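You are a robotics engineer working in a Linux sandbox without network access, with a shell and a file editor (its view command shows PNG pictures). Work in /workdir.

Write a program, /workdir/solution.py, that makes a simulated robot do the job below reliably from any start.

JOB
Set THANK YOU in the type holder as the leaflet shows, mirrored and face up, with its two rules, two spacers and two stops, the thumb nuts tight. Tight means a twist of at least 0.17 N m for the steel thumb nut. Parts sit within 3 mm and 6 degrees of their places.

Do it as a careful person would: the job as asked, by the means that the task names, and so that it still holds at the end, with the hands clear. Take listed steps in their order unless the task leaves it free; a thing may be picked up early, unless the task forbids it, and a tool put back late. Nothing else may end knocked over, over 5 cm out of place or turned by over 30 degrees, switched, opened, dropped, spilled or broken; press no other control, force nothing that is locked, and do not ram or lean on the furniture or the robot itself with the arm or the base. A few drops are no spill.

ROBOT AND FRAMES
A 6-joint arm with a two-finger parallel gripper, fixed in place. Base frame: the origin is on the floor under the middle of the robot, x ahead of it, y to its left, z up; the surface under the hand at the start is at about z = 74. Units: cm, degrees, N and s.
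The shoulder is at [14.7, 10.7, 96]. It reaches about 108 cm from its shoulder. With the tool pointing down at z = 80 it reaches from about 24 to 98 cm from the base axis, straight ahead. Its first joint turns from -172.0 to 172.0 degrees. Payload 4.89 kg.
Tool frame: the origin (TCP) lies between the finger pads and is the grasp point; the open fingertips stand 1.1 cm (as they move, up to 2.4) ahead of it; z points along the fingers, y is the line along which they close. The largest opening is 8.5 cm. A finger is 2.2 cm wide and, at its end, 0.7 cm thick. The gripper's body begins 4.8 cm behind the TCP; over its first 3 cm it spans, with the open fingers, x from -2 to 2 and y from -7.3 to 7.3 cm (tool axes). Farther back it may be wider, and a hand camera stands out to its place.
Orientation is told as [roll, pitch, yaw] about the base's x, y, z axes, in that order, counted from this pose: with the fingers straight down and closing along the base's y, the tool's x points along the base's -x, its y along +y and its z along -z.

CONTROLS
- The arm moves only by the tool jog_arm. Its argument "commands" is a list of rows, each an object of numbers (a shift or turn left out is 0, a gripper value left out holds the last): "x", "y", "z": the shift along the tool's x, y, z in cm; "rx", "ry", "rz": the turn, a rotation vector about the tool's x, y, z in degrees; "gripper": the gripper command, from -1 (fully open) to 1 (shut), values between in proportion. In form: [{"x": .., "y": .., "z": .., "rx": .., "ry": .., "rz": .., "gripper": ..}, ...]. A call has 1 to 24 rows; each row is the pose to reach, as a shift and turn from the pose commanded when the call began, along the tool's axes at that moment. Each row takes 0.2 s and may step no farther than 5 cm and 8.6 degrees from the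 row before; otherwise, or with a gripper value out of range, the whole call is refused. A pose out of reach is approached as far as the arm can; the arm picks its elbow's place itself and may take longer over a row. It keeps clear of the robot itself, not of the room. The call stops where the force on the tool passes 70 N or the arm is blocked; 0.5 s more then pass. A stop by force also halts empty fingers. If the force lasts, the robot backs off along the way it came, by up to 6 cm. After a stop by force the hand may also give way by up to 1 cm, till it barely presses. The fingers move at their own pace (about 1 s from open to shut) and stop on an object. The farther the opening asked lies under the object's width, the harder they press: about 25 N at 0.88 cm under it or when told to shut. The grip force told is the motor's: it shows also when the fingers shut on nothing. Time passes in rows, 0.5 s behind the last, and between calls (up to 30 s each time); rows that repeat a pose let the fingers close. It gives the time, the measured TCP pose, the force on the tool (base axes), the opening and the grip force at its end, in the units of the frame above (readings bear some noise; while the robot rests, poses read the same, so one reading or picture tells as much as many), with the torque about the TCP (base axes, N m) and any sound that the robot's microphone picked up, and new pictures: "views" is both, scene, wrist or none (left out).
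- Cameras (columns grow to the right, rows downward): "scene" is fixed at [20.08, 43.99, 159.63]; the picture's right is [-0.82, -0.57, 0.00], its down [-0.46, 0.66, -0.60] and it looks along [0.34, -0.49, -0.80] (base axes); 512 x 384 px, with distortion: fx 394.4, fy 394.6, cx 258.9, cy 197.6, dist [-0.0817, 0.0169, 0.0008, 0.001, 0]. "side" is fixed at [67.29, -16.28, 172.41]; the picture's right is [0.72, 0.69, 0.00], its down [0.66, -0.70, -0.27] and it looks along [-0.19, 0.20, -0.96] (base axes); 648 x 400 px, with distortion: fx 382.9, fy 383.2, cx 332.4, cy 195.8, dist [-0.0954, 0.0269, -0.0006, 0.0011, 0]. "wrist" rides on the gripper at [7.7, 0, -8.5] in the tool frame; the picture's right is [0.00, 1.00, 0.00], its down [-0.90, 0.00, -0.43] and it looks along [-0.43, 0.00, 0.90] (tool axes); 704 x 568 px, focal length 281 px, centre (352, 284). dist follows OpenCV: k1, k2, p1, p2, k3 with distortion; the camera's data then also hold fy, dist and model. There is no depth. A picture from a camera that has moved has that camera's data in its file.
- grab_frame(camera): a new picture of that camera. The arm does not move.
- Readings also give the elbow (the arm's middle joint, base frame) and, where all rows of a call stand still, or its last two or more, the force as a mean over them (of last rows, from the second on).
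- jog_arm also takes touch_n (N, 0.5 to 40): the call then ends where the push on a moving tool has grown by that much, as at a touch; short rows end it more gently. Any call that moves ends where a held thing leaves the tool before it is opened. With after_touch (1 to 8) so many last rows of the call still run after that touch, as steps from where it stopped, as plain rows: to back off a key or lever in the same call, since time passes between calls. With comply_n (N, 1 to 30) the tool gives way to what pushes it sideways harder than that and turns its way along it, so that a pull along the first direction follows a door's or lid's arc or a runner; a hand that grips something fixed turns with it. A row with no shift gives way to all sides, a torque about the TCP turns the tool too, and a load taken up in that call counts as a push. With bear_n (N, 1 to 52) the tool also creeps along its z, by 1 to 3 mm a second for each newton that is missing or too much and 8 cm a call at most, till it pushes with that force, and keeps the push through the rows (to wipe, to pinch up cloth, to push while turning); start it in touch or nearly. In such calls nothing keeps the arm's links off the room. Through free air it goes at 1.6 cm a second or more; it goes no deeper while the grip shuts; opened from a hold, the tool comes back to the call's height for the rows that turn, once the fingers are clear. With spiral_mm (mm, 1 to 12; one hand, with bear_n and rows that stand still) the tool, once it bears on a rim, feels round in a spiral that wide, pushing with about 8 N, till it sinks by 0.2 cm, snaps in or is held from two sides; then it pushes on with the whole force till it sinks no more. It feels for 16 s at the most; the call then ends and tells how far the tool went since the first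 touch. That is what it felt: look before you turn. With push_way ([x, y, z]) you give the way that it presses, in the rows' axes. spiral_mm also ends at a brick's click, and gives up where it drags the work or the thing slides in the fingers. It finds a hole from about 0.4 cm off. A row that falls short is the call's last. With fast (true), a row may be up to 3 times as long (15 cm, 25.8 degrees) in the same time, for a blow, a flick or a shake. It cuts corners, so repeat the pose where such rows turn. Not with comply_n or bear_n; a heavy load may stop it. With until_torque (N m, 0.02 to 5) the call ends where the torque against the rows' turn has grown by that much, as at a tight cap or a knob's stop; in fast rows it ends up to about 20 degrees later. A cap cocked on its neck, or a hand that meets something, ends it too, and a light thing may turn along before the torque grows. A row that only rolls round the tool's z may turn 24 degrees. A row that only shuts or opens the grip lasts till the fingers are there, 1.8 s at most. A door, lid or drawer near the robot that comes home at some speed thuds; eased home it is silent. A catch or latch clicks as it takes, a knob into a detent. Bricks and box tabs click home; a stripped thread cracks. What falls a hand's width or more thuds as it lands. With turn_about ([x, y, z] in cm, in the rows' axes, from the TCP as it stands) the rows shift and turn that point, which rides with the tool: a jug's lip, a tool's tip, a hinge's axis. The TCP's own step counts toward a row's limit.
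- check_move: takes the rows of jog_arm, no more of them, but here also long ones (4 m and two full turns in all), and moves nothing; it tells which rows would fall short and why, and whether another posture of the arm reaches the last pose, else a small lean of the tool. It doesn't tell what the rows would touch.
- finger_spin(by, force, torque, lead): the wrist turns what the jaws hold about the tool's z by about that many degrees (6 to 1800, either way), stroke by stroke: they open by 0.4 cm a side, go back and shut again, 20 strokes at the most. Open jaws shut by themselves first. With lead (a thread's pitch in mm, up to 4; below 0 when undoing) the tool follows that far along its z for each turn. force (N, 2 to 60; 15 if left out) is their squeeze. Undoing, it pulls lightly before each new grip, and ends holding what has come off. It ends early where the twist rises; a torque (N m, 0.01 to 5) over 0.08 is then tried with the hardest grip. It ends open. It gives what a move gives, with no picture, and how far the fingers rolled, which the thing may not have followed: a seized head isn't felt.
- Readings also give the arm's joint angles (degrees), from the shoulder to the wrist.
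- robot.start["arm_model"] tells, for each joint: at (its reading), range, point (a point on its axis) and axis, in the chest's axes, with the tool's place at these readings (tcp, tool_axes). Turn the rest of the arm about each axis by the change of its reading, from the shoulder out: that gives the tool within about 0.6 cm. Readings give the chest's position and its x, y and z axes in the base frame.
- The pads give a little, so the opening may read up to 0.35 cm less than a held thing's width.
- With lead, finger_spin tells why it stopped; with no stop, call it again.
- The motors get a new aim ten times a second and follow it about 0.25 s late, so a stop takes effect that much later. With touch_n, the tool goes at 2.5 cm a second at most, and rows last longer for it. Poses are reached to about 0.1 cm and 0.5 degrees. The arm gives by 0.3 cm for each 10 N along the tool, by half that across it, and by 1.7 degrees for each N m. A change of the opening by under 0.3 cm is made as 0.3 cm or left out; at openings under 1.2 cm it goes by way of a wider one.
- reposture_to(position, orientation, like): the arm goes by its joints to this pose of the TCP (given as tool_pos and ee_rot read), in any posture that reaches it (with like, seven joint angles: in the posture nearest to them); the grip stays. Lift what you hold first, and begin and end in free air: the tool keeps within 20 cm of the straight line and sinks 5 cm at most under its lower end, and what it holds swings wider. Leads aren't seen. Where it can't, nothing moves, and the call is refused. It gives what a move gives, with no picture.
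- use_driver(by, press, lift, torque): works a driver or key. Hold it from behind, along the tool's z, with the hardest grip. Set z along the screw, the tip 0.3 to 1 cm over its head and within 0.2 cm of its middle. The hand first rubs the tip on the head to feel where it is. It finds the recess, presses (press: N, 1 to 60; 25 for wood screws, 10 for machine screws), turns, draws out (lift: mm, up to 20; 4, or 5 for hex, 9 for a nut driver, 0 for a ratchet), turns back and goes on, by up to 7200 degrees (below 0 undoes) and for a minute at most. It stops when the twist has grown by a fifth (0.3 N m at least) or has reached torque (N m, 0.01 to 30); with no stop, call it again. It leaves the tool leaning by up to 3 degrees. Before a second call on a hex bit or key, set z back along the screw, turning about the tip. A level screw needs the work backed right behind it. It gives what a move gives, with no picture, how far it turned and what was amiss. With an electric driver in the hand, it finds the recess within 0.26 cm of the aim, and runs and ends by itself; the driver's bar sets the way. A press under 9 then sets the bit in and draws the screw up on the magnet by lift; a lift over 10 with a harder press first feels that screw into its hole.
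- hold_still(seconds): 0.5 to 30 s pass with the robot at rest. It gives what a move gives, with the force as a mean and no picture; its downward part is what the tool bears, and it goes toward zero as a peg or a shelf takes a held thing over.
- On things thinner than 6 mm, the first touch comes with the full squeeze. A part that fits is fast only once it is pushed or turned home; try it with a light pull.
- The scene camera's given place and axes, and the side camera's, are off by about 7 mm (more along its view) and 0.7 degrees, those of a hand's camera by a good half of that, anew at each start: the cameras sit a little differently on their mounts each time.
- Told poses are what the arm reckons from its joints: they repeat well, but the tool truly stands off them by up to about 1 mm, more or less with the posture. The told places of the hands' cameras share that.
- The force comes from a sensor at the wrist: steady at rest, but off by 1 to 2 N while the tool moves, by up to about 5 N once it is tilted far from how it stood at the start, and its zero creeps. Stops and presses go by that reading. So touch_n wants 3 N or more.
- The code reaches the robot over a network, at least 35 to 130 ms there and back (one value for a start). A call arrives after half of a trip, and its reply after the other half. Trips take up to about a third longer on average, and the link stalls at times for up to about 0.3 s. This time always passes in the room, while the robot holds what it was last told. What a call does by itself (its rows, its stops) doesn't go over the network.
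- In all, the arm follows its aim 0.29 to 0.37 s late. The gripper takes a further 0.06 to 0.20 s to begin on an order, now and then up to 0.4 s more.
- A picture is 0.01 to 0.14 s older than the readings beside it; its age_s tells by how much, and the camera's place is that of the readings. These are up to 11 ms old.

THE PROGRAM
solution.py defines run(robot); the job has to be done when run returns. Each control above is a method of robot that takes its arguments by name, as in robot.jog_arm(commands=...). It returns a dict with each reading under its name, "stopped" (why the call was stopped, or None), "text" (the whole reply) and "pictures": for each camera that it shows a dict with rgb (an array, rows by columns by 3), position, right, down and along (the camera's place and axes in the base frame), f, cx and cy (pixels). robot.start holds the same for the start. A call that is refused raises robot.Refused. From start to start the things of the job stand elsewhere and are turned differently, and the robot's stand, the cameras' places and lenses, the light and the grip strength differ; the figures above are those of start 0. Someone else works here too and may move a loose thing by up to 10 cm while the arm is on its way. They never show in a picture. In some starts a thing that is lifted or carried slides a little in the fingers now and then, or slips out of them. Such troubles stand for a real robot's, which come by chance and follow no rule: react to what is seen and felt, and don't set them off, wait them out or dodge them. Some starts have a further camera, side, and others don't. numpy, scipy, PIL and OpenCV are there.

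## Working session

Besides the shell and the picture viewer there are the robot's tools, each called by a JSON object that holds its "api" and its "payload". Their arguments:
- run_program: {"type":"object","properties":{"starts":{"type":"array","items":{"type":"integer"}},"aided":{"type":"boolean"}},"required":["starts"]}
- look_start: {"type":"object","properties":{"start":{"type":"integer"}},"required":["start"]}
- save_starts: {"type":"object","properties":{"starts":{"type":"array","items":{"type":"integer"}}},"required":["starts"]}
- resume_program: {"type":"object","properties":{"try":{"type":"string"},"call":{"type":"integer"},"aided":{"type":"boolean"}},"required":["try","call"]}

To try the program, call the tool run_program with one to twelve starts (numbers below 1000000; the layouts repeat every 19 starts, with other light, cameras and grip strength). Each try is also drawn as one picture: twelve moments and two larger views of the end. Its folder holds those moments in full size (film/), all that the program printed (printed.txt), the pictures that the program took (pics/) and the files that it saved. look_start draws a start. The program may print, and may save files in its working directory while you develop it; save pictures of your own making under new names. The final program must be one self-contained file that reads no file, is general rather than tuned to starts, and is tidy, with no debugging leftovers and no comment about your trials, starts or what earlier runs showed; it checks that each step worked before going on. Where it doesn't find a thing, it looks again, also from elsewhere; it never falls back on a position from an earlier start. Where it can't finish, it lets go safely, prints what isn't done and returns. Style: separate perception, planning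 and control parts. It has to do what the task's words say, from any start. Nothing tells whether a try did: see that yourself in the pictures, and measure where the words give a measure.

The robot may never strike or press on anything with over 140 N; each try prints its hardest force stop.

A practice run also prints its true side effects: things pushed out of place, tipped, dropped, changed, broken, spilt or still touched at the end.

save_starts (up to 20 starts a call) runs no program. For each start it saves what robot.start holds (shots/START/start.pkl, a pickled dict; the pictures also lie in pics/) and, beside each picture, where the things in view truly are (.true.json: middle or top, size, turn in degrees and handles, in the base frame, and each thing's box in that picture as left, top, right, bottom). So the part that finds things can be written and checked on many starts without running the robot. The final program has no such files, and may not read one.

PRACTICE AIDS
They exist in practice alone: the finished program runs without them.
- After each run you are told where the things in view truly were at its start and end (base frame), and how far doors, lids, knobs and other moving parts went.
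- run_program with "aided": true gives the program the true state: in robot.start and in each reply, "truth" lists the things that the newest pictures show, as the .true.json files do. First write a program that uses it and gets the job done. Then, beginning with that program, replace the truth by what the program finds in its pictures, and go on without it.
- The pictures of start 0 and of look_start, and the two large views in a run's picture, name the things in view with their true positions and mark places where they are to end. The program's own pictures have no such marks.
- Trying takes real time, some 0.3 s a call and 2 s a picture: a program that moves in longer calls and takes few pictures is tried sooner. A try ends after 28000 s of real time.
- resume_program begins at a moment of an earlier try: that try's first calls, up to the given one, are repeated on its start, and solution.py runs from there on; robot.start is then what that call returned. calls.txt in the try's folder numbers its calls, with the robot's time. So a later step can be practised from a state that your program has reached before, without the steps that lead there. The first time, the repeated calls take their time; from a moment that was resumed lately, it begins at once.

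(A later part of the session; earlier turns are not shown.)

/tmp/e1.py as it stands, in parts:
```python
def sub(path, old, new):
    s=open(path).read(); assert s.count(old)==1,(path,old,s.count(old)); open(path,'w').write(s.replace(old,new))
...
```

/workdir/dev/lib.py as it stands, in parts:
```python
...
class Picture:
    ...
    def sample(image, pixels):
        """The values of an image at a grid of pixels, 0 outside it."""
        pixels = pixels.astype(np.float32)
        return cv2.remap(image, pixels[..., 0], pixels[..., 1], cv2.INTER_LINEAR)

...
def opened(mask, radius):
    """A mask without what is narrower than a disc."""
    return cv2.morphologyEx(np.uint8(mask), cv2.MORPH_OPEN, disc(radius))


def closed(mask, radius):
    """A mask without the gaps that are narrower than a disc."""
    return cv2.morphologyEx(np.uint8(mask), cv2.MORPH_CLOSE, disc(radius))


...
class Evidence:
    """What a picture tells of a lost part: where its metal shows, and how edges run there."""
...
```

```bash
cd /workdir; cat src/h_job.py
```

```text
# ======================================================================================
# Control: the job
# ======================================================================================

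TABLE_Z = 74.0
ATTEMPTS = 14
SNUG_TWIST, SURE_TWIST, FULL_TWIST = 0.14, 0.185, 0.22  # N m

# Places of the wrist camera, from the holder's middle: x, y and then height, turn, pitch.
CALIBRATION_VIEWS = ((0, -3, 30, 90, 0), (-3, 0, 20, 0, 0), (0, 1, 24, 90, 20),
                     (3, 0, 20, 180, 0), (0, -7, 18, 90, -18))
SURVEY_VIEWS = ((0, -24), (-27, -24), (-27, -7), (-27, 9), (0, 7), (27, 9), (27, -7), (27, -24))
SEARCH_VIEWS = ((38, -14), (38, 4), (33, 16), (14, 2), (-14, 2), (-33, 14), (-38, -2), (-38, -20),
                (-18, -32), (-14, -15), (14, -15), (18, -32))
# From a lost part: x and y per unit of height, and turn.
INSPECTION_VIEWS = ((0.7, 0, 90), (-0.7, 0, 90), (0, -0.7, 0), (0, 0.7, 0))


class Job:
    """Finds the things, then sets the parts one by one and recovers from what goes wrong."""

    def __init__(self, robot):
        self.robot = robot
        self.arm = Arm(robot)
        self.steps, self.done, self.flaws = leaflet_steps(), [], []
        self.table = self.scene = self.planner = None
        self.held = None    # the part in the fingers, in the hand's frame
        self.grip = None    # how it is held
        self.room = 0.0     # the extra room that the fingers ask for after a bump
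        self.near = None    # where the part in work has left the fingers, or should have been
        self.glimpsed = []  # the sightings of it that were trusted without an inspection
        self.dragged = []   # the pulls tried on it, each (place, shift)

    # ---- Looking around --------------------------------------------------------------

    def spot_holder(self):
        """A rough frame of the holder from the fixed cameras; the arm steps aside if need be."""
        arm, start = self.arm, self.arm.hand
        cameras = [name for name in self.robot.start["pictures"] if name != "wrist"]
        pictures = [self.robot.start["pictures"][name] for name in cameras]
        for swing in (30, -30, None):
            for data in pictures:
                score, holder = guess_holder(Picture(data), np.array([50.0, 0.0]), 100, 0.6,
                                             TABLE_Z, range(0, 360, 5))
                if score > 0.72:
                    return holder
            if swing:
                column = frame(*arm.kinematics.column)
                arm.move(column @ frame(z=10, yaw=swing) @ inverse(column) @ start)
                pictures = [arm.grab(name) for name in cameras]
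        raise Trouble("the holder was not found")

    def view_holder(self, holder, x, y, height, turn, pitch):
        """A picture from a point near the holder's middle."""
        eye = apply(holder @ HOLDER_MIDDLE, (x, y, height))
        hand = viewpoint(self.arm.kinematics, eye, yaw_of(holder) + turn, pitch)
        self.arm.move(hand, opening=FULL_OPENING)
        return self.arm.look()

    def survey(self):
        """Calibrate the wrist camera on the holder, then find the leaflets and the parts."""
        arm, holder = self.arm, self.spot_holder()
        pictures, guesses = [], []
        for view in CALIBRATION_VIEWS:
            picture = self.view_holder(holder, *view)
            score, guess = guess_holder(picture, (holder @ HOLDER_MIDDLE)[:2, 3], 22, 0.25, TABLE_Z,
                                        yaw_of(holder) + np.arange(-9, 10, 1.5))
            if score > 0.55:
                holder = guesses[0] if guesses else guess
                pictures.append(picture)
                guesses.append(guess)
        if len(pictures) < 3:
            raise Trouble("the wrist camera does not find the holder")
        arm.mount, holder, _ = calibrate(pictures, *first_estimate(pictures, guesses))
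        wide = [self.view_holder(holder, x, y, 30, 90, 0) for x, y in SURVEY_VIEWS]
        arm.mount, holder, support = calibrate(pictures + wide, arm.mount, holder)
        if support < 0.6:
            raise Trouble("the holder could not be measured")
        for picture in pictures + wide:
            picture.camera = picture.told @ arm.mount
            picture.show_hand(picture.hand, picture.opening)
        self.table = Table(holder, pictures[0])
        self.table.find_leaflets(pictures + wide)
        self.scene = Scene(self.table)
        self.planner = Planner(arm.kinematics, self.scene)
        for picture in pictures[:1] + wide:
            self.scene.update(picture, picture.eye[:2], 26)

    def go(self, goal, opening=None):
        """Travel to a frame above the parts."""
        arm = self.arm
        arm.follow(self.planner.route(arm.hand, arm.joints, goal, arm.pace), opening)

    def look_at(self, point, height, turn=90):
        """Take a picture from over a point and bring the scene up to date with it."""
        self.go(self.planner.view(point, height, yaw_of(self.table.holder) + turn), FULL_OPENING)
        picture = self.arm.look()
        self.scene.update(picture, picture.eye[:2], height)
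        return picture

    def inspect(self, kind, place, overview):
        """Look at a place from four sides; returns the part of a kind that lies there, or None."""
        holder, pictures = self.table.holder, [overview]
        height = max(17.0, 12.5 + kind.length)
        for x, y, turn in INSPECTION_VIEWS:
            eye = place + height * holder[:2, :2] @ (x, y)
            self.go(self.planner.view(eye, height, yaw_of(holder) + turn), FULL_OPENING)
            pictures.append(self.arm.look())
        return locate(kind, pictures, self.scene, place)

    def search(self, kind):
        """Look for a part that may lie anyhow: first where it was last, then all over the table."""
        scene, examined = self.scene, []
        others = [part for part in scene.loose if part.kind is kind]
        views = [] if self.near is None else [(self.near, 23, 90), (self.near, 30, 0)]
        views += [(apply(self.table.middle, (x, y, 0))[:2], 24, 90) for x, y in SEARCH_VIEWS]
        for point, height, turn in views:
            picture = self.look_at(point, height, turn)
            new = [part for part in scene.loose
                   if part.kind is kind and not any(map(part.overlaps, others))]
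            fresh = [part for part in new if not any(map(part.overlaps, self.glimpsed))]
            if fresh and kind.metal != "steel":  # steel parts look much the same when tipped over
                self.glimpsed.append(max(fresh, key=lambda part: part.quality))
                return self.glimpsed[-1]
            scene.loose = [part for part in scene.loose if part not in new]
            places = [part.middle[:2] for part in new]
            places += unexplained(picture, scene, kind, 0.8 * height)
            if point is self.near:
                places = [place for place in places if math.dist(place, point) < 13]
            places = sorted(places, key=lambda place: math.dist(place, point))[:3]
            best = None
            for place in places + [point] * (point is self.near):
                if all(math.dist(place, other) > 2.0 for other in examined):
                    examined.append(place)
                    found = filter(None, (best, self.inspect(kind, place, picture)))
                    best = max(found, key=lambda part: part.quality, default=None)
                    if best and best.quality > 0.6:
                        break
            if best and best.quality > (0.4 if point is self.near else 0.55):
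                scene.loose.append(best)
                scene.note_clutter(picture, best.middle[:2], 11)
                return best
        raise Missing(f"no loose {kind.name} was found")

    def find(self, kind):
        """The part to work with next."""
        known = [part for part in self.scene.loose if part.kind is kind]
        if self.near is not None or not known:
            return self.search(kind)
        return min(known, key=lambda part: distance(part.frame, self.table.middle))

    # ---- Taking parts and putting them down ------------------------------------------

    def plan_grasp(self, part):
        """A grasp, after a closer look if need be. A part that offers none is drawn free."""
        grasp = self.planner.grasp(part, self.arm.hand, self.room)
        if grasp is None and not part.inspected:
            self.look_at(part.frame[:2, 3], 20)
            part = self.scene.nearest(part)
            grasp = self.planner.grasp(part, self.arm.hand, self.room)
        if grasp is None:
            self.scene.clutter = np.zeros((0, 2))
            grasp = self.planner.grasp(part, self.arm.hand, self.room)
        if grasp is None:
            self.room = 0.0
            self.drag(part)
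            raise Trouble(f"the {part.kind.name} could not be grasped where it lay")
        return part, grasp

    def drag(self, part):
        """Draw a part that is hemmed in toward the open, with the shut fingers on its top."""
        arm = self.arm
        failed = [shift for place, shift in self.dragged if math.dist(place, part.middle) < 1.0]
        hand, shift = self.planner.way_out(part, arm.hand, failed)
        self.dragged.append((part.middle, shift))
        self.go(raised(hand, 6), opening=0.0)
        if arm.feel((0, 0, -7.2), force=4, step=0.35):
            arm.jog([frame(*i * shift / 10) @ arm.hand for i in range(11)], bear_n=6)
        arm.rise(6)

    def approach(self, part):
        """Hover over a part and look at it till its place is sure; returns it and its grasp."""
        arm, earlier = self.arm, None
        for _ in range(4):
            part, grasp = self.plan_grasp(part)
            step = inverse(arm.hand) @ grasp.hover
            if earlier and np.linalg.norm(step[:3, 3]) < 1.5 and abs(yaw_of(step)) < 20:
                return part, grasp
            self.go(grasp.hover, grasp.opening)
            if part.inspected:
                return part, grasp
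            self.scene.update(arm.look(), part.frame[:2, 3], 11)
            part, earlier = self.scene.nearest(part), grasp
        raise Trouble(f"the {part.kind.name} does not stay in sight")

    def pick(self, part):
        """Take a part and lift it."""
        arm, name = self.arm, part.kind.name
        self.near = part.middle[:2]
        try:
            part, grasp = self.approach(part)
        finally:
            self.scene.forget(part)
        self.near = part.middle[:2]
        over_top = max(3.5, part.heights[1] - part.middle[2] + 2)
        arm.move(grasp.backed_off(over_top), opening=grasp.opening)
        way = grasp.hover[:3, 3] - grasp.hand[:3, 3]
        if arm.feel(way / way[2] * (grasp.hand[2, 3] - arm.hand[2, 3]), force=6, step=0.35):
            self.room += 0.12
            if grasp.grip.final or arm.hand[2, 3] > grasp.hand[2, 3] + 0.45:
                raise Trouble(f"the fingers touched something beside the {name}")
            arm.rise(0.1)
        if not arm.grip(grasp.grip.span):
            raise Trouble(f"the fingers missed the {name}")
        self.room = 0.0
        x, _, z = (inverse(arm.hand) @ grasp.hand)[:3, 3]
        self.grip = grasp.grip
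        self.held = Part(part.kind, frame(x, 0, z) @ inverse(grasp.grip.hand))
        self.lift()

    def held_frame(self):
        return self.arm.hand @ self.held.frame

    def hand_for(self, T):
        """The hand's frame that puts the held part at the frame T."""
        return T @ inverse(self.held.frame)

    def over_table(self, T):
        """How high over the table the held part is, were it at the frame T."""
        return Part(self.held.kind, T).heights[0] - self.table.z

    def lift(self):
        self.arm.rise(max(1.0, carry_height(self.held.kind) - self.over_table(self.held_frame())))

    def carry(self, T):
        """Bring the held part over a frame, at carrying height."""
        self.go(self.hand_for(raised(T, carry_height(self.held.kind) - self.over_table(T))))

    def let_go(self, gap=0.8, rise=4.0):
        """Open the fingers a little and draw them up."""
        arm = self.arm
        self.near, self.held = (arm.hand @ frame(z=-1.5))[:2, 3], None
        arm.open(min(arm.opening + gap, FULL_OPENING))
        arm.rise(rise)

    def put_down(self):
        """Lay the held part on a free place of the table, as upright as the grip allows."""
        arm = self.arm
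        if self.over_table(self.held_frame()) < 3.5:
            self.lift()
        places = self.planner.free_places(self.held, self.grip.rest, arm.hand)
        for place in itertools.islice(places, 0, 5, 2):
            self.carry(place)
            arm.feel((0, 0, -0.8 - self.over_table(self.held_frame())), force=4, step=0.2)
            if self.over_table(self.held_frame()) < 1.2:
                self.let_go(gap=1.6, rise=9.0)
                return
            self.lift()
        raise Trouble("there is no free place on the table")

    # ---- Setting parts in the holder -------------------------------------------------

    def sight(self, step):
        """Measure the held part and the holder in one picture; returns the step's frame."""
        picture = self.arm.look()
        seen = measure_held(picture, step.kind, self.held.frame)
        if seen.quality < 0.45:
            raise Trouble(f"the {step.kind.name} is not seen well in the fingers")
        if step.kind is NUT and distance(seen.frame, self.held_frame()) > 0.2:
            raise Trouble("the nut has slid in the fingers")
        self.held.frame = inverse(self.arm.hand) @ seen.frame
        if tilt_of(self.held.frame) > 8:
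            raise Trouble(f"the {step.kind.name} has turned in the fingers")
        return measure_holder(picture, self.table.holder, self.scene.set + [seen]) @ step.place

    def sink(self, level, slack, forces):
        """Lower the held part to a level, or `slack` short of it; tells whether it got there."""
        for force in forces:
            self.arm.feel((0, 0, level - self.held_frame()[2, 3]), force, step=0.15)
            if self.held_frame()[2, 3] < level + slack:
                return True
        return False

    def lowest_level(self, target):
        """The level where the held part meets the floor, or the fingers meet the rails."""
        tip = -self.held.frame[2, 3] - finger_reach(self.arm.opening)
        return target[2, 3] + max(0.0, RAIL_Z - FLOOR_Z - tip)

    def push_up(self, target, level, beyond):
        """Slide the held part along, at a level, till it meets the wall or its neighbour."""
        for force in (4, 6, 8):
            short = -(inverse(target) @ self.held_frame())[0, 3]
            if short < 0.12:
                break
            shift = target[:3, 0] * (short + beyond) + (0, 0, level - self.held_frame()[2, 3])
            self.arm.feel(shift, force, step=0.15)

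    def slide_in(self, target):
        """Lower a letter or spacer into its channel and push it up to its neighbour."""
        self.arm.aim(self.hand_for(raised(target @ frame(-0.6), RAIL_Z - FLOOR_Z + 0.35)), 0.07)
        if not self.sink(self.lowest_level(target) + 0.1, 0.25, (3.5, 5, 7)):
            return False
        self.push_up(target, self.lowest_level(target) + 0.15, 0.3)
        return True

    def slip_on(self, target):
        """Lower a stop or a nut over its stud."""
        floor = target[2, 3] - (STOP_FLAT if self.held.kind is NUT else 0)
        above = raised(target, floor + STUD_Z - FLOOR_Z + 0.35 - target[2, 3])
        self.arm.aim(self.hand_for(above), 0.035)
        if self.held.kind is NUT:
            return self.sink(floor + THREAD_Z - FLOOR_Z - 0.25, 0.43, (4, 7, 10))
        return self.sink(self.lowest_level(target) - 0.1, 0.4, (3.5, 5, 7))

    def tip_in(self, target):
        """Dip one end of a rule in its slot, slide it to the end wall and lay the rule down."""
        arm, end, depth, tilt = self.arm, frame(RULE.length / 2), 0.6, 6.0
        tipped = target @ frame(-1.1) @ end @ frame(pitch=tilt) @ inverse(end)
        arm.aim(self.hand_for(raised(tipped, RAIL_Z - FLOOR_Z + 0.35)), 0.05)
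        level = tipped[2, 3] + RAIL_Z - FLOOR_Z - depth
        if not self.sink(level, 0.2, (3.5, 5)):
            return False
        self.push_up(target, level, 0.7)
        at_wall = end @ frame(z=depth)
        pivot = frame(*-0.06 * target[:3, 0]) @ self.held_frame() @ at_wall
        arm.jog([pivot @ frame(pitch=pitch) @ inverse(self.held.frame @ at_wall)
                 for pitch in np.linspace(0, -tilt, 13)[1:]], touch_n=5)
        return (tilt_of(self.held_frame()) < 1.5
                and self.sink(self.lowest_level(target) - 0.1, 0.35, (3.5, 5)))

    def insert(self, step):
        """Bring the held part into its place, measuring anew after each miss."""
        kind = step.kind
        way_in = {RULE: self.tip_in, STOP: self.slip_on, NUT: self.slip_on}.get(kind, self.slide_in)
        place = self.table.holder @ step.place
        for x, y in ((0, 0), (0, 0), (0.07, 0.05), (-0.07, -0.05), (-0.05, 0.07), (0.05, -0.07)):
            self.carry(place if way_in == self.slip_on else place @ frame(-0.6))
            if way_in(self.sight(step) @ frame(x, y)):
                return
            self.lift()
        raise Trouble(f"the {kind.name} does not go in")

    def close_up(self, step):
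        """Push the parts in a step's channel up to the end wall, with the shut fingers."""
        arm, y = self.arm, step.place[1, 3]
        line = [other for other in self.done if other.place[1, 3] == y]
        if not line or step.kind is NUT:
            return
        end = line[-1].place[0, 3] - line[-1].kind.length / 2
        hand = self.table.holder @ frame(end - FINGER_HALF - 2.0, y, RAIL_Z + 0.2 + finger_reach(0))
        self.go(raised(hand, 4), opening=0.0)
        if not arm.feel((0, 0, -4), force=4):
            arm.feel(2.2 * hand[:3, 0], force=6)
            arm.move(arm.hand @ frame(-0.5))
        arm.rise(6)

    def tighten(self, stud):
        """Run the nut on a stud down, and turn it till the twist is reached."""
        arm, wide = self.arm, NUT.width + 0.9
        for tip in (0.8, 0.4, 0.4, 0.4):
            z = self.table.z + RAIL_Z + tip + finger_reach(NUT.width)
            arm.move(frame(*stud, z, yaw=yaw_of(self.table.holder)), opening=wide)
            if arm.spin(900, SNUG_TWIST):
                break
            if arm.stopped:
                raise Trouble("the nut is not on its stud")
        else:
            raise Trouble("the nut does not run down")
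        twists = (arm.spin(240, twist) for twist in (FULL_TWIST,) + 5 * (SURE_TWIST,))
        if not any(twist >= SURE_TWIST for twist in twists):
            self.flaws.append("a nut is run down, but the fingers slip before it feels tight")

    def seen_in_place(self, step, picture):
        """Whether a picture shows the step's part in its place."""
        expected = Part(step.kind, self.table.holder @ step.place)
        place = measure_holder(picture, self.table.holder, self.scene.set + [expected]) @ step.place
        seen = measure_part(picture, step.kind, place, (0.3, 0.2, 0.01, 0.1, 0.1, 2),
                            picture.hidden, self.scene.screens(place))
        return seen.quality > 0.5 and distance(seen.frame, place) < 0.2

    def confirm(self, step):
        """Make sure that a part is in its place, with a second look from above if need be."""
        place = self.table.holder @ step.place
        if not (self.seen_in_place(step, self.arm.look())
                or self.seen_in_place(step, self.look_at(place[:2, 3], 17))):
            raise Trouble(f"the {step.kind.name} is not seen in its place")

    def attempt(self, step):
        """Take a part, stand it up if it has fallen over, and set it."""
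        arm, kind, holder = self.arm, step.kind, self.table.holder
        for _ in range(6):
            if self.held:
                self.put_down()
            part = self.find(kind)
            if step.holds(part, holder):  # it has fallen into its place
                self.scene.forget(part)
                if kind is NUT:
                    self.go(frame(*part.middle[:2], self.table.z + 9, yaw=yaw_of(holder)))
                    self.tighten(part.middle[:2])
                    self.let_go()
                return
            self.pick(part)
            if self.grip.final:
                break
        else:
            raise Trouble(f"the {kind.name} does not come to stand upright")
        try:
            self.insert(step)
        except Trouble:
            if arm.span:  # still held, so a part that stands out of line may be in the way
                self.put_down()
                self.close_up(step)
            raise
        if kind is NUT:
            stud = self.held_frame()[:2, 3]
            self.let_go(gap=0.9, rise=0.0)
            self.tighten(stud)
        self.let_go()
        self.confirm(step)

    def carry_out(self, step):
        """Attempt a step till it has worked."""
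        self.near, self.glimpsed, self.dragged = None, [], []
        for _ in range(ATTEMPTS):
            try:
                self.attempt(step)
            except Missing:
                raise
            except Trouble as trouble:
                print(f"{step}: {trouble}")
                if self.held and not self.arm.span:
                    self.let_go(rise=9.0)
                elif not self.held:
                    self.withdraw()
            else:
                self.scene.set.append(Part(step.kind, self.table.holder @ step.place))
                self.done.append(step)
                return
        raise Trouble(f"the {step} could not be set")

    def withdraw(self):
        """Take the empty fingers up, clear of the parts."""
        arm = self.arm
        if arm.hand[2, 3] < self.table.z + 12:
            arm.open(min(arm.opening + 0.8, FULL_OPENING))
            arm.rise(self.table.z + 14 - arm.hand[2, 3])

    def release(self):
        """Empty the fingers: on a free place if there is one, else on what lies below."""
        try:
            self.put_down()
        except Trouble:
            if self.arm.span:
                self.arm.feel((0, 0, -self.over_table(self.held_frame())), force=4)
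            self.let_go()

    def finish(self):
        """Put down what is still held, take the hand clear and tell what is not done."""
        try:
            if self.arm.span:
                self.release()
            self.arm.rise(10)
        except Trouble as trouble:
            print("The hand may not be clear:", trouble)
        left = [str(step) for step in self.steps if step not in self.done] + self.flaws
        print("Not done: " + "; ".join(left) if left else "THANK YOU is set.")


def run(robot):
    """Do the job; print what is left undone if it cannot be finished."""
    job = Job(robot)
    try:
        job.survey()
        for step in job.steps:
            job.carry_out(step)
    except Exception as error:  # whatever ends the job, the hand is emptied and taken clear
        print(f"Stopped ({type(error).__name__}): {error}")
    job.finish()
```

```bash
cd /workdir; cat dev/eps.py; echo ------; cat dev/t_unex.py; echo ------; cat dev/t_loc2.py; echo -----; cat /tmp/e.py; cat dev/mk.sh; cat dev/force_main.py
```

```text
"""Search episodes from run logs: pictures, scene state and the pose that a grip confirmed."""
import os,re,time
from t_spacer import *
KINDS={k.name:k for k in list(LETTERS.values())+[RULE,SPACER,STOP,NUT]}
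num=lambda s:np.array([float(x) for x in s.split()])
def build(run):
    L=list(pics('/workdir/runs/'+run)); d=L[0][2]; P=[l() for p,l,_ in L[:13]]
    t=Table(d['H'],P[0]); t.find_leaflets(P); s=Scene(t)
    for p in P[:1]+P[5:]: s.update(p,p.eye[:2],26)
    loose=[(q.kind.name,q.frame) for q in s.loose]
    eps=[]; looks=[]; cur=None; first=True; waiting=None; overview=None
    for line in open(f'/workdir/runs/{run}/log.txt'):
        w=line.split()
        if not w: continue
        if w[0]=='STEP': first=True; looks=[]; cur=None
        elif w[0]=='look': looks.append(int(w[1][1:]))
        elif w[0]=='plan_grasp':
            T=frame(*num(re.search(r'\[(.*?)\]',line)[1]))
            if first:
                c=[i for i,(n,F) in enumerate(loose) if n==w[1]]
                if c: loose.pop(min(c,key=lambda i:distance(loose[i][1],T)))
                first=False
            if waiting is not None: waiting['plan']=T
        elif w[0]=='locate':
            if cur is None: cur=dict(run=run,kind=w[1],loose=list(loose),tag=L[looks[-1]][0]['tag'],locs=[],label=None); eps.append(cur)
            if len(looks)>4: overview=looks[-5]
            at=apply(d['H'],(*num(re.search(r'at \[(.*?)\]',line)[1]),0))[:2]
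            q=re.search(r' q([0-9.]+)',line); mid=re.search(r'world \[(.*?)\]',line)
            cur['locs'].append(dict(pics=[overview]+looks[-4:],at=at,q=float(q[1]) if q else 0,mid=num(mid[1]) if mid else None)); looks=[]
        elif w[0]=='search': waiting=cur; cur=None; looks=[]
        elif w[0]=='grip':
            if waiting is not None and w[1]=='True': waiting['label']=waiting['plan']
            waiting=None; looks=[]
        elif w[0]=='PRINT': waiting=None; cur=None; looks=[]
    return eps,dict(H=d['H'],leaflets=t.leaflets)
_C={}
def load(e):
    run=e['run']
    if run not in _C: _C[run]=list(pics('/workdir/runs/'+run))
    L=_C[run]; t=Table(L[0][2]['H'],L[0][1]()); t.leaflets=INFO[run]['leaflets']; s=Scene(t)
    s.loose=[Part(KINDS[n],T) for n,T in e['loose']]
    s.set=[Part(st.kind,t.holder@st.place) for st in leaflet_steps()[:e['tag']]]
    return s,(lambda i:L[i][1]())
if __name__=='__main__':
    import multiprocessing as mp
    runs=[os.path.basename(os.path.dirname(f)) for f in sorted(glob.glob('/workdir/runs/*/log.txt')) if ' locate ' in open(f).read() and f.split('/')[3][:3]>='021']
    with mp.Pool(2) as pool: R=pool.map(build,runs,1)
    pickle.dump(([e for r in R for e in r[0]],{run:r[1] for run,r in zip(runs,R)}),open('eps.pkl','wb'))
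EPS,INFO=pickle.load(open('/workdir/dev/eps.pkl','rb'))
------
from eps import *
import lib,lib_old,multiprocessing as mp
TRUE={('028_start29','spacer'):(61.6,-3.2,77.5),('028_start11','nut'):(74.9,12.2,76.6)}
def true_mid(e):
    if e['label'] is not None: return Part(KINDS[e['kind']],e['label']).middle
    return np.array(TRUE[e['run'],e['kind']]) if (e['run'],e['kind']) in TRUE and e['tag']>=9 else None
def old_scene(sc):
    t=lib_old.Table.__new__(lib_old.Table); t.__dict__.update(sc.table.__dict__); s=lib_old.Scene(t); s.loose,s.set=sc.loose,sc.set; return s
def one(n):
    cv2.setNumThreads(1); e=EPS[n]; m=true_mid(e)
    if m is None: return None
    sc,pic=load(e); p=pic(e['locs'][0]['pics'][0]); k=KINDS[e['kind']]; out=[]
    for M,s in ((lib_old,old_scene(sc)),(lib,sc)):
        U=[u for u in M.unexplained(p,s,k,18.4) if math.dist(u,p.eye[:2])<13]
        d=[math.dist(u,m[:2]) for u in U]; lim=2+k.length/4
        out+=[any(x<lim for x in d),sum(x>=lim for x in d)]
    on=box_distance(apply(inverse(sc.table.holder),m),(*HOLDER.boxes[0][:4],-9,9))<0.5
    return (k.metal if k.metal!='steel' else k.name,bool(on)),out,n
if __name__=='__main__':
    with mp.Pool(2) as pool: R=[r for r in pool.map(one,range(len(EPS)),4) if r]
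    for key in sorted({r[0] for r in R}):
        X=np.array([r[1] for r in R if r[0]==key]); print(key,len(X),'old hit/false',X.sum(0)[:2],'new',X.sum(0)[2:],'new misses',[r[2] for r in R if r[0]==key and not r[1][2]])
------
from t_unex import *
def one(a):
    cv2.setNumThreads(1); n,j=a; e=EPS[n]; l=e['locs'][j]; m=true_mid(e); sc,pic=load(e); k=KINDS[e['kind']]
    P=[pic(i) for i in l['pics']]; r=locate(k,P,sc,l['at'])
    fill=np.mean([share(p,r,Evidence(p,sc,k).metal>=0) for p in P]) if r else 0
    return dict(n=n,j=j,kind=k.name,off=math.dist(l['at'],m[:2]),oq=l['q'],od=np.linalg.norm(l['mid']-m) if l['mid'] is not None else 99,q=r.quality if r else 0,d=np.linalg.norm(r.middle-m) if r else 99,fill=fill,T=r.frame if r else None,
        tilt=(abs(tilt_of(r.frame)-tilt_of(e['label'])) if r and e['label'] is not None else 0),on=bool(box_distance(apply(inverse(sc.table.holder),m),(*HOLDER.boxes[0][:4],-9,9))<0.5))
if __name__=='__main__':
    sel=eval('lambda n,e,l,m,on:'+sys.argv[1]); A=[]
    for n,e in enumerate(EPS):
        m=true_mid(e)
        if m is None: continue
        on=box_distance(apply(inverse(INFO[e['run']]['H']),m),(*HOLDER.boxes[0][:4],-9,9))<0.5
        A+=[(n,j) for j,l in enumerate(e['locs']) if sel(n,e,l,m,on)]
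    with mp.Pool(2) as pool: R=pool.map(one,A,1)
    pickle.dump(R,open(sys.argv[2],'wb'))
    good=[r for r in R if r['d']<0.4 and r['tilt']<10]
    print(len(R),'good',len(good),'old good',sum(r['od']<0.4 for r in R)); 
    print('good q/fill',' '.join('%s%.2f/%.2f'%(r['kind'][:2],r['q'],r['fill']) for r in sorted(good,key=lambda r:r['q'])[:25]))
    print('low fill',' '.join('%s%.2f/%.2f'%(r['kind'][:2],r['q'],r['fill']) for r in sorted(good,key=lambda r:r['fill'])[:15]))
    for r in R:
        if not any(r is g for g in good) and (r['q']>0 or r['off']<4): print('%(n)d.%(j)d %(kind)s off %(off).1f old q%(oq).2f d%(od).1f new q%(q).2f d%(d).1f tilt %(tilt).0f fill %(fill).2f'%r)
-----
def sub(path, old, new):
    s=open(path).read(); assert s.count(old)==1,(path,old,s.count(old)); open(path,'w').write(s.replace(old,new))
A,B,C,D,K,P,G,J=['/workdir/src/'+n for n in ('a_geometry.py','b_models.py','c_vision.py','d_finding.py','e_kinematics.py','f_planning.py','g_arm.py','h_job.py')]
#!/bin/bash
cd /workdir; cat src/[a-h]_*.py > dev/lib.py; cp dev/lib.py solution.py
if [ "$1" != final ]; then cat dev/debug_main.py >> solution.py; fi
python -c "import ast;ast.parse(open('/workdir/solution.py').read())"
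# forced drops: open the fingers on purpose at some moments, to practise the recovery
_RNG=[None]; _DROPS={}
_carry=Job.carry
def _forced(self,T):
    if _RNG[0] is None: _RNG[0]=np.random.default_rng(int(abs(self.robot.start['pictures']['scene']['position'][0])*1000))
    rng=_RNG[0]; n=len(self.done); kind=self.held.kind
    if n not in _DROPS and self.grip.final and distance(T,self.table.middle)<12:
        _DROPS[n]=True
        if rng.random()<FORCE_P.get(kind.name,FORCE_P['letter']):
            arm=self.arm
            goal=raised(T, carry_height(kind) - self.over_table(T)) @ inverse(self.held.frame)
            path=self.planner.route(arm.hand,arm.joints,goal,2.0)
            k=int(len(path)*(rng.uniform(0,0.4) if rng.random()<FORCE_TABLE else rng.uniform(0.8,1.0)))
            arm.follow(path[:k+1])
            arm.move(raised(arm.hand,1.0)); arm.move(arm.hand@frame(roll=rng.uniform(-15,15),pitch=rng.uniform(-25,30)))
            log('FORCED DROP',kind.name,_rel()); arm.open(7.0); raise Slipped('forced drop')
    return _carry(self,T)
Job.carry=_forced
FORCE_P=dict(letter=0.4,spacer=0.5,nut=0.7,stop=0.6,rule=0.6); FORCE_TABLE=0.4
```

```bash
cd /workdir; cat src/b_models.py; cat src/g_arm.py
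```

```text
# ======================================================================================
# Models of the things and of the hand
# ======================================================================================

class Shape:
    """A rigid thing: the boxes that it fills and points along the edges that it shows."""

    def __init__(self, boxes, spacing=0.15):
        self.boxes = list(boxes)
        self.spacing = spacing
        self.surface = np.concatenate([lid_points(box, 0.45) for box in boxes])
        self.points = np.zeros((0, 3))
        self.tangents = np.zeros((0, 3))
        self.lighter = np.zeros((0, 3))
        self.edge = np.zeros(0, int)

    def line(self, start, end, lighter=(0, 0, 0), margin=0.1):
        """Add a straight edge; `lighter` points to its lighter side, the longer the surer."""
        start, end = np.array(start, float), np.array(end, float)
        length = np.linalg.norm(end - start)
        tangent = (end - start) / length
        count = max(1, round((length - 2 * margin) / np.linalg.norm(tangent * self.spacing)))
        along = margin + (np.arange(count) + 0.5) / count * (length - 2 * margin)
        self._add(start + along[:, None] * tangent, tangent, lighter)
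        return self

    def circle(self, x, y, z, radius, inside=0):
        """Add a level circle that is lighter (1) or darker (-1) inside, or either (0)."""
        angles = np.linspace(0, 2 * np.pi, max(16, int(6 * radius / self.spacing)), False)
        out = np.c_[np.cos(angles), np.sin(angles), 0 * angles]
        self._add((x, y, z) + radius * out, np.cross((0, 0, 1), out), -inside * out)
        return self

    def outline(self, polygon, z, inside=0):
        """Add a level polygon, given with its inside on the left."""
        for a, b in zip(polygon, polygon[1:] + polygon[:1]):
            length = math.dist(a, b)
            if length > 0.05:
                left = np.array([a[1] - b[1], b[0] - a[0], 0]) / length
                self.line((*a, z), (*b, z), inside * left, 0.08 if length > 0.3 else 0)
        return self

    def top(self, box, inside=0):
        """Add the upper edges of a box."""
        x0, x1, y0, y1, _, z = box
        return self.outline([(x0, y0), (x1, y0), (x1, y1), (x0, y1)], z, inside)

    def sides(self, box):
        """Add the upright and the lower edges of a box."""
        x0, x1, y0, y1, z0, z1 = box
        plan = [(x0, y0), (x1, y0), (x1, y1), (x0, y1)]
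        for corner in plan:
            self.line((*corner, z0), (*corner, z1))
        return self.outline(plan, z0)

    def _add(self, points, tangents, lighter):
        number = self.edge[-1] + 1 if len(self.edge) else 0
        self.points = np.r_[self.points, points]
        self.tangents = np.r_[self.tangents, np.broadcast_to(tangents, points.shape)]
        self.lighter = np.r_[self.lighter, np.broadcast_to(lighter, points.shape)]
        self.edge = np.r_[self.edge, np.full(len(points), number)]

    def faces(self):
        """Points on all faces of the boxes, with their outward normals."""
        points, normals = [], []
        for box in self.boxes:
            low, high = np.array(box[::2]), np.array(box[1::2])
            spots = itertools.product(range(3), (-1, 1), (-0.55, 0, 0.55), (-0.55, 0.55))
            for axis, side, a, b in spots:
                points.append((low + high) / 2 + np.roll((side, a, b), axis) * (high - low) / 2)
                normals.append(np.roll((side, 0, 0), axis))
        return np.array(points), np.array(normals, float)

    def visible_from(self, eye):
        return in_view(self.points, eye, self.boxes)


# The holder's frame lies on the table, under the middle of the end wall's inner face.
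# x runs along the channels toward that wall and y from the second line to the first.
FLOOR_Z, RAIL_Z, THREAD_Z, STUD_Z = 0.6, 1.6, 2.1, 2.85
PLATE_X, RAIL_X, SLOT_X, STUD_X, WALL_X = -18.0, -16.21, -10.17, -14.95, 0.95
CHANNEL_Y, SLOT_Y, EDGE_Y = (0.98, 3.62), (5.575, 6.96), 7.78
LINE_Y, RULE_Y = np.mean(CHANNEL_Y), np.mean(SLOT_Y)
LETTERING = (-10.7, -1.5, -0.45, 0.45, RAIL_Z, RAIL_Z)
HOLDER_MIDDLE = frame((PLATE_X + WALL_X) / 2)


def holder_shape():
    """The plate with its end wall, its rails and its two studs."""
    (c0, c1), (s0, s1) = CHANNEL_Y, SLOT_Y
    boxes = [(PLATE_X, WALL_X, -EDGE_Y, EDGE_Y, 0, FLOOR_Z),
             (0, WALL_X, -EDGE_Y, EDGE_Y, 0, RAIL_Z), (RAIL_X, WALL_X, -c0, c0, 0, RAIL_Z)]
    for box in ((RAIL_X, WALL_X, c1, s0, 0, RAIL_Z), (RAIL_X, WALL_X, s1, EDGE_Y, 0, RAIL_Z),
                (RAIL_X, SLOT_X, c1, EDGE_Y, 0, RAIL_Z),
                (STUD_X - 0.3, STUD_X + 0.3, LINE_Y - 0.3, LINE_Y + 0.3, 0, STUD_Z)):
        boxes += mirrored_boxes(box)
    shape = Shape(boxes, spacing=0.3)
    across = [(WALL_X, -EDGE_Y, EDGE_Y, RAIL_Z), (PLATE_X, -EDGE_Y, EDGE_Y, FLOOR_Z),
              (RAIL_X, -c0, c0, RAIL_Z)]
    for side in (1, -1):
        for x0, x1, y, z in ((RAIL_X, 0, c0, RAIL_Z), (RAIL_X, 0, c1, RAIL_Z),
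                             (RAIL_X, 0, c0, FLOOR_Z), (RAIL_X, 0, c1, FLOOR_Z),
                             (SLOT_X, 0, s0, RAIL_Z), (SLOT_X, 0, s1, RAIL_Z),
                             (SLOT_X, 0, s0, FLOOR_Z), (SLOT_X, 0, s1, FLOOR_Z),
                             (RAIL_X, WALL_X, EDGE_Y, RAIL_Z), (PLATE_X, WALL_X, EDGE_Y, 0)):
            shape.line((x0, side * y, z), (x1, side * y, z), margin=0.2)
        across += [(x, side * y0, side * y1, z) for x, y0, y1, z in (
            (RAIL_X, c1, EDGE_Y, RAIL_Z), (SLOT_X, s0, s1, RAIL_Z), (0, c0, c1, RAIL_Z),
            (0, c0, c1, FLOOR_Z), (0, s0, s1, RAIL_Z))]
    for x, y0, y1, z in across:
        shape.line((x, y0, z), (x, y1, z), margin=0.2)
    return shape


HOLDER = holder_shape()
LEAFLET_SLOPE, LEAFLET_LENGTH = 60.0, 30.0


def symmetric(right_half):
    """An outline made of a half and its mirror image."""
    return right_half + [(-x, y) for x, y in right_half[::-1]]


CAP = 0.965
GLYPHS = {  # the outlines of the mirrored faces, with the bright metal on their left
    "T": [symmetric([(.185, -CAP), (.185, .61), (.735, .61), (.735, CAP)])],
    "H": [symmetric([(.52, -.19), (.52, -CAP), (.89, -CAP), (.89, CAP), (.52, CAP), (.52, .19)])],
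    "A": [symmetric([(.39, -.555), (.565, -CAP), (.97, -CAP), (.2, CAP)]),
          [(-.27, -.225), (0, .46), (.27, -.225)]],
    "N": [[(-.915, -CAP), (-.46, -CAP), (.545, .46), (.545, -CAP), (.915, -CAP), (.915, CAP),
           (.47, CAP), (-.545, -.46), (-.545, CAP), (-.915, CAP)]],
    "K": [[(-.81, -CAP), (-.345, -CAP), (.185, -.215), (.435, -.225), (.435, -CAP), (.81, -CAP),
           (.81, CAP), (.435, CAP), (.435, .05), (-.355, CAP), (-.81, CAP), (-.07, .09)]],
    "Y": [[(-.185, -CAP), (.185, -CAP), (.185, -.11), (.85, CAP), (.45, CAP), (0, .235),
           (-.45, CAP), (-.85, CAP), (-.185, -.11)]],
    "O": [arc(0, 0, 1.0, steps=32), arc(0, 0, .625, steps=24)[::-1]],
    "U": [arc(0, -.2, .78, 180, 360, 14) + [(.78, CAP), (.405, CAP)]
          + arc(0, -.2, .405, 360, 180, 8) + [(-.405, CAP), (-.78, CAP)]],
    "E": [[(-.72, -CAP), (.72, -CAP), (.72, CAP), (-.72, CAP), (-.72, .61), (.35, .61),
           (.35, .185), (-.55, .185), (-.55, -.185), (.35, -.185), (.35, -.61), (-.72, -.61)]],
    "L": [[(-.67, -CAP), (.67, -CAP), (.67, CAP), (.3, CAP), (.3, -.61), (-.67, -.61)]],
}


@dataclass(eq=False)
class Kind:
    """A sort of part. It looks the same after a turn by `period`."""
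    name: str
    length: float
    width: float
    height: float
    shape: Shape
    period: float
    metal: str

    @property
    def box(self):
        return centred_box(self.length, self.width, self.height)

    @property
    def middle(self):
        return frame(z=self.height / 2)

    @property
    def half(self):
        return np.array([self.length, self.width, self.height]) / 2

    def turned(self, T, turn):
        """The frame T of such a part, turned about the part's middle."""
        return T @ self.middle @ turn @ inverse(self.middle)


BODY, SHOULDER, TYPE_HIGH, BEVEL = 2.54, 2.16, 2.34, 0.02
STOP_HOLE, STOP_STEP, STOP_FLAT = -1.85, 1.55, 0.9
NUT_RADIUS, COLLAR_RADIUS, COLLAR, BORE = 1.14, 0.9, 0.24, 0.33
THREAD_PITCH = 1.0  # mm
STRIPE = [(-4.9, -0.12), (4.9, -0.12), (4.9, 0.12), (-4.9, 0.12)]


def type_kind(name, length, width, face, period):
    """A brass block with a dark shoulder and a bright, raised face."""
    body = centred_box(length - 2 * BEVEL, width - 2 * BEVEL, SHOULDER)
    shape = Shape([body], spacing=0.15 if length < 5 else (0.35, 0.07, 0.2))
    shape.top(body, inside=-0.4).sides(body)
    for polygon in face:
        shape.outline(polygon, TYPE_HIGH, inside=1)
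    return Kind(name, length, width, TYPE_HIGH, shape, period, "brass")


def spacer_kind():
    """A plain, light block."""
    body = centred_box(1.98, BODY, 1.95)
    shape = Shape([body]).top(body, inside=1).sides(body)
    return Kind("spacer", 1.98, BODY, 1.95, shape, 180, "steel")


def stop_kind():
    """A black bar with a hole for the stud at one end and a head at the other."""
    flat, head = centred_box(5.85, 2.5, STOP_FLAT), (STOP_STEP, 2.925, -1.25, 1.25, 0, 1.95)
    shape = Shape([flat, head]).top((flat[0], STOP_STEP, *flat[2:])).top(head).sides(flat)
    for x, y, z in corners(head)[1::2]:
        shape.line((x, y, STOP_FLAT), (x, y, z))
    return Kind("stop", 5.9, BODY, 1.95, shape.circle(STOP_HOLE, 0, STOP_FLAT, BORE), 360, "black")


def nut_kind():
    """A round steel head on a low collar."""
    size, height = 2 * NUT_RADIUS, 1.3
    shape = Shape([centred_box(size, size, height, COLLAR), centred_box(1.4, 1.4, height)], 0.1)
    shape.circle(0, 0, height, NUT_RADIUS).circle(0, 0, height, BORE, inside=-1)
    shape.circle(0, 0, COLLAR, NUT_RADIUS - 0.03).circle(0, 0, 0, COLLAR_RADIUS)
    shape.circle(0, 0, 0.02, BORE, inside=-1)
    return Kind("nut", size, size, height, shape, 1, "steel")


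SET_WIDTHS = dict(T=1.75, H=2.04, A=2.2, N=2.12, K=1.9, Y=1.96, O=2.28, U=1.81, E=1.69, L=1.6)
LETTERS = {name: type_kind(name, length, BODY, GLYPHS[name], 180 if name in "HNO" else 360)
           for name, length in SET_WIDTHS.items()}
RULE = type_kind("rule", 10.0, 1.27, [STRIPE], 180)
SPACER, STOP, NUT = spacer_kind(), stop_kind(), nut_kind()


@dataclass(eq=False)
class Part:
    """A part as it was seen: how well it matched, from how far away, and whether from all sides."""
    kind: Kind
    frame: np.ndarray
    quality: float = 1.0
    range: float = 0.0
    inspected: bool = False

    @property
    def solid(self):
        return self.kind.shape.boxes, self.frame

    @property
    def middle(self):
        return (self.frame @ self.kind.middle)[:3, 3]

    @property
    def heights(self):
        """The levels of the lowest and the highest corner."""
        z = apply(self.frame, corners(self.kind.box))[:, 2]
        return z.min(), z.max()

    def plain(self, reference):
        """The same part in the plainest of the frames that it cannot be told apart in."""
        kind, T = self.kind, self.frame
        if kind is SPACER:
            T = min((kind.turned(T, frame(pitch=90 * i)) for i in range(4)), key=tilt_of)
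        if kind is NUT:
            level = np.cross(T[:3, 2], (0, 0, 1)) if abs(T[2, 2]) < 0.98 else reference[:3, 0]
            x, y, _ = level @ T[:3, :3]
            T = T @ frame(yaw=math.degrees(math.atan2(y, x)))
        return Part(kind, T, self.quality, self.range, self.inspected)

    def overlaps(self, other):
        """Whether two sightings claim the same place."""
        points = apply(inverse(self.frame) @ other.frame, other.kind.shape.surface)
        footprint = centred_box(self.kind.length, self.kind.width, 9, -9)
        return box_distance(points, footprint).min() < -0.35

    def supersedes(self, earlier):
        """Whether this sighting is to replace an earlier one at about its place."""
        turn = wrap(yaw_of(self.frame) - yaw_of(earlier.frame), self.kind.period)
        unmoved = distance(self.frame, earlier.frame) < 0.3 and abs(turn) < 3
        if self.kind is earlier.kind and unmoved:
            return self.quality / self.range > 0.8 * earlier.quality / earlier.range
        return self.quality - self.range / 100 > earlier.quality - earlier.range / 100 - 0.1


CAMERA_IN_HAND = np.array([-7.7, 0.0, 8.5])
FINGER_HALF, FINGER_THICK, FULL_OPENING = 1.1, 0.75, 8.5
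PALM = [(-2.0, 2.0, -7.3, 7.3, 4.6, 8.0), (-4.2, 4.2, -6.5, 6.5, 7.8, 14.0)]
WRIST, CAMERA_HOUSING = (-6, 6, -6, 6, 14, 30), (-10.2, -4.0, -2.5, 2.5, 7.2, 12.5)
HAND_BODY = PALM + [WRIST, CAMERA_HOUSING]


def finger_reach(opening):
    """How far the fingertips stand ahead of the TCP; they swing on links as they close."""
    return math.sqrt(5.715 ** 2 - (opening / 2 - 0.52) ** 2) - 3.24


def finger_boxes(opening):
    """The two fingers with their links, in the hand frame."""
    y, tip = opening / 2, -finger_reach(opening)
    return sum((mirrored_boxes(box) for box in (
        (-FINGER_HALF, FINGER_HALF, y, y + FINGER_THICK, tip, tip + 3.8),
        (-0.8, 0.8, y, y + 1.35, tip + 1.3, tip + 3.8),
        (-1.95, 1.95, y, y + 1.9, tip + 3.6, tip + 7.0),
        (-1.4, 1.4, y, y + 3.6, tip + 4.4, tip + 7.0))), [])


def gripper_boxes(opening):
    return finger_boxes(opening) + PALM


def hand_boxes(opening):
    return finger_boxes(opening) + HAND_BODY


# ======================================================================================
# Control: the arm
# ======================================================================================

class Arm:
    """Moves of the hand frame, always reckoned from the measured pose."""

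    def __init__(self, robot):
        self.robot = robot
        self.kinematics = Kinematics(robot.start)
        self.mount = np.eye(4)  # how the wrist camera sits off its told frame
        self.span = None        # the width of what the fingers hold
        self._read(robot.start)

    @property
    def pace(self):
        """The shift per row, which is less with a part in the fingers."""
        return 2.0 if self.span else 4.6

    def _read(self, reply):
        self.hand = frame(*reply["tool_pos"], *reply["ee_rot"])
        self.joints = np.array(reply["joint angles"], float)[self.kinematics.moving]
        self.opening = float(np.clip(reply["opening"], 0, FULL_OPENING))
        self.stopped = reply["stopped"] or ""

    def _call(self, control, **arguments):
        try:
            self._read(control(**arguments))
        except self.robot.Refused as refusal:
            raise Trouble(f"the robot refused a move: {refusal}") from refusal

    def _rows(self, frames, opening):
        """The rows of jog_arm for some frames of the hand."""
        rows = []
        for T in frames:
            step = HAND_TO_TOOL @ inverse(self.hand) @ T @ HAND_TO_TOOL
            turn = Rotation.from_matrix(step[:3, :3]).as_rotvec(degrees=True)
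            row = dict(zip(("x", "y", "z", "rx", "ry", "rz"), map(float, np.r_[step[:3, 3], turn])))
            if opening is not None:
                row["gripper"] = float(np.clip(1 - 2 * opening / FULL_OPENING, -1, 1))
            rows.append(row)
        return rows

    def jog(self, frames, opening=None, **options):
        """Run through frames; tells whether the arm was stopped on the way."""
        for first in range(0, len(frames), 22):
            rows = self._rows(frames[first:first + 22], opening)
            self._call(self.robot.jog_arm, commands=rows, **options)
            if self.span and ("left the tool" in self.stopped or self.opening < self.span - 0.7):
                self.span = None
                raise Slipped("the part slipped out of the fingers")
            if self.stopped:
                return True
        return False

    def follow(self, path, opening=None):
        """Run along a path through free air and come to rest."""
        if self.jog(path + path[-1:], opening):
            raise Trouble("the arm was stopped on its way")

    def move(self, *waypoints, opening=None):
        self.follow(self.kinematics.path(self.hand, self.joints, waypoints, self.pace), opening)

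    def rise(self, height):
        self.move(raised(self.hand, max(0.0, height)))

    def feel(self, shift, force, step=0.2):
        """Shift the hand in a straight line till it meets a force; tells whether it did."""
        count = math.ceil(np.linalg.norm(shift) / step + 1e-6)
        path = [frame(*np.multiply(shift, (i + 1) / count)) @ self.hand for i in range(count)]
        return self.jog(path, touch_n=force)

    def aim(self, goal, tolerance):
        """Come down on a pose, anew till the scatter of the motors leaves the hand close to it."""
        self.move(raised(goal, 0.5), goal)
        for _ in range(7):
            if distance(self.hand, goal) < tolerance:
                return
            self.follow([raised(goal, height) for height in (0.6, 0.6, 0.4, 0.2, 0)])

    def grip(self, span):
        """Shut the fingers; tells whether they hold something of about that width."""
        self.jog([self.hand], opening=0.0)
        if abs(self.opening - span) < 0.4:
            self.span = span
        return self.span is not None

    def open(self, opening):
        self.span = None
        self.jog([self.hand], opening)

    def spin(self, angle, torque):
        """Turn a nut between the fingers; returns the twist that stopped it, or 0."""
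        self._call(self.robot.finger_spin, by=angle, force=15, torque=torque, lead=THREAD_PITCH)
        if "torque asked for" in self.stopped:
            return torque
        told = re.search(r"([0-9.]+) N m", self.stopped)
        return float(told.group(1)) if told else 0.0

    def grab(self, camera):
        return self.robot.grab_frame(camera=camera)["pictures"][camera]

    def look(self):
        """A wrist picture, with the gripper masked; widely so till the camera is calibrated."""
        picture = Picture(self.grab("wrist"), self.mount)
        picture.show_hand(self.hand, self.opening, margin=3 if self.mount[:3, 3].any() else 16)
        return picture
```

```bash
cd /workdir; cat /tmp/e.py - > /tmp/e1.py <<'E'
sub(D,"""    metal = picture.sample(Evidence(picture, scene, kind).metal, pixels) > 0.5
    metal = opened(ndimage.binary_fill_holes(closed(metal, 2)), 2)
""","""    metal = closed(picture.sample(Evidence(picture, scene, kind).metal, pixels) > 0.5, 2)
    metal = opened(ndimage.binary_fill_holes(metal) if kind.metal == "steel" else metal, 2)
""")
E
python /tmp/e1.py; bash dev/mk.sh; cd dev; time OMP_NUM_THREADS=1 python t_unex.py; time OMP_NUM_THREADS=1 timeout 450 python t_loc2.py "(not on or e['kind'] not in ('nut','spacer')) and l['mid'] is not None and np.linalg.norm(l['mid']-m)<0.4 and n%2==0" /tmp/r2.pkl
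```

```text
('black', False) 8 old hit/false [8 2] new [8 3] new misses []
('black', True) 8 old hit/false [ 8 10] new [ 8 12] new misses []
('brass', False) 65 old hit/false [64  1] new [64  1] new misses [222]
('brass', True) 37 old hit/false [37  0] new [37  1] new misses []
('nut', False) 59 old hit/false [45 19] new [56  4] new misses [1, 2, 217]
('nut', True) 24 old hit/false [ 6 29] new [23  1] new misses [171]
('spacer', False) 30 old hit/false [29 17] new [29  1] new misses [66]
('spacer', True) 20 old hit/false [ 5 31] new [13  4] new misses [197, 199, 202, 204, 205, 206, 207]
100 good 100 old good 100
good q/fill sp0.53/0.30 nu0.54/0.42 sp0.57/0.46 nu0.63/0.36 nu0.63/0.28 nu0.65/0.39 U0.66/0.93 nu0.67/0.41 nu0.67/0.64 nu0.67/0.39 nu0.68/0.33 sp0.69/0.85 sp0.70/0.21 U0.71/0.85 U0.71/0.89 nu0.71/0.66 U0.72/0.88 N0.72/0.86 sp0.72/0.84 nu0.72/0.60 nu0.72/0.65 nu0.73/0.63 nu0.73/0.64 K0.73/0.84 st0.74/0.76
low fill sp0.70/0.21 nu0.63/0.28 sp0.53/0.30 nu0.68/0.33 nu0.63/0.36 nu0.65/0.39 nu0.67/0.39 nu0.81/0.41 nu0.67/0.41 st0.90/0.41 nu0.54/0.42 nu0.77/0.43 sp0.57/0.46 nu0.75/0.46 nu0.76/0.48
real	0m27.582s
user	0m47.523s
sys	0m4.117s

real	3m35.782s
user	6m48.377s
sys	0m7.285s
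```

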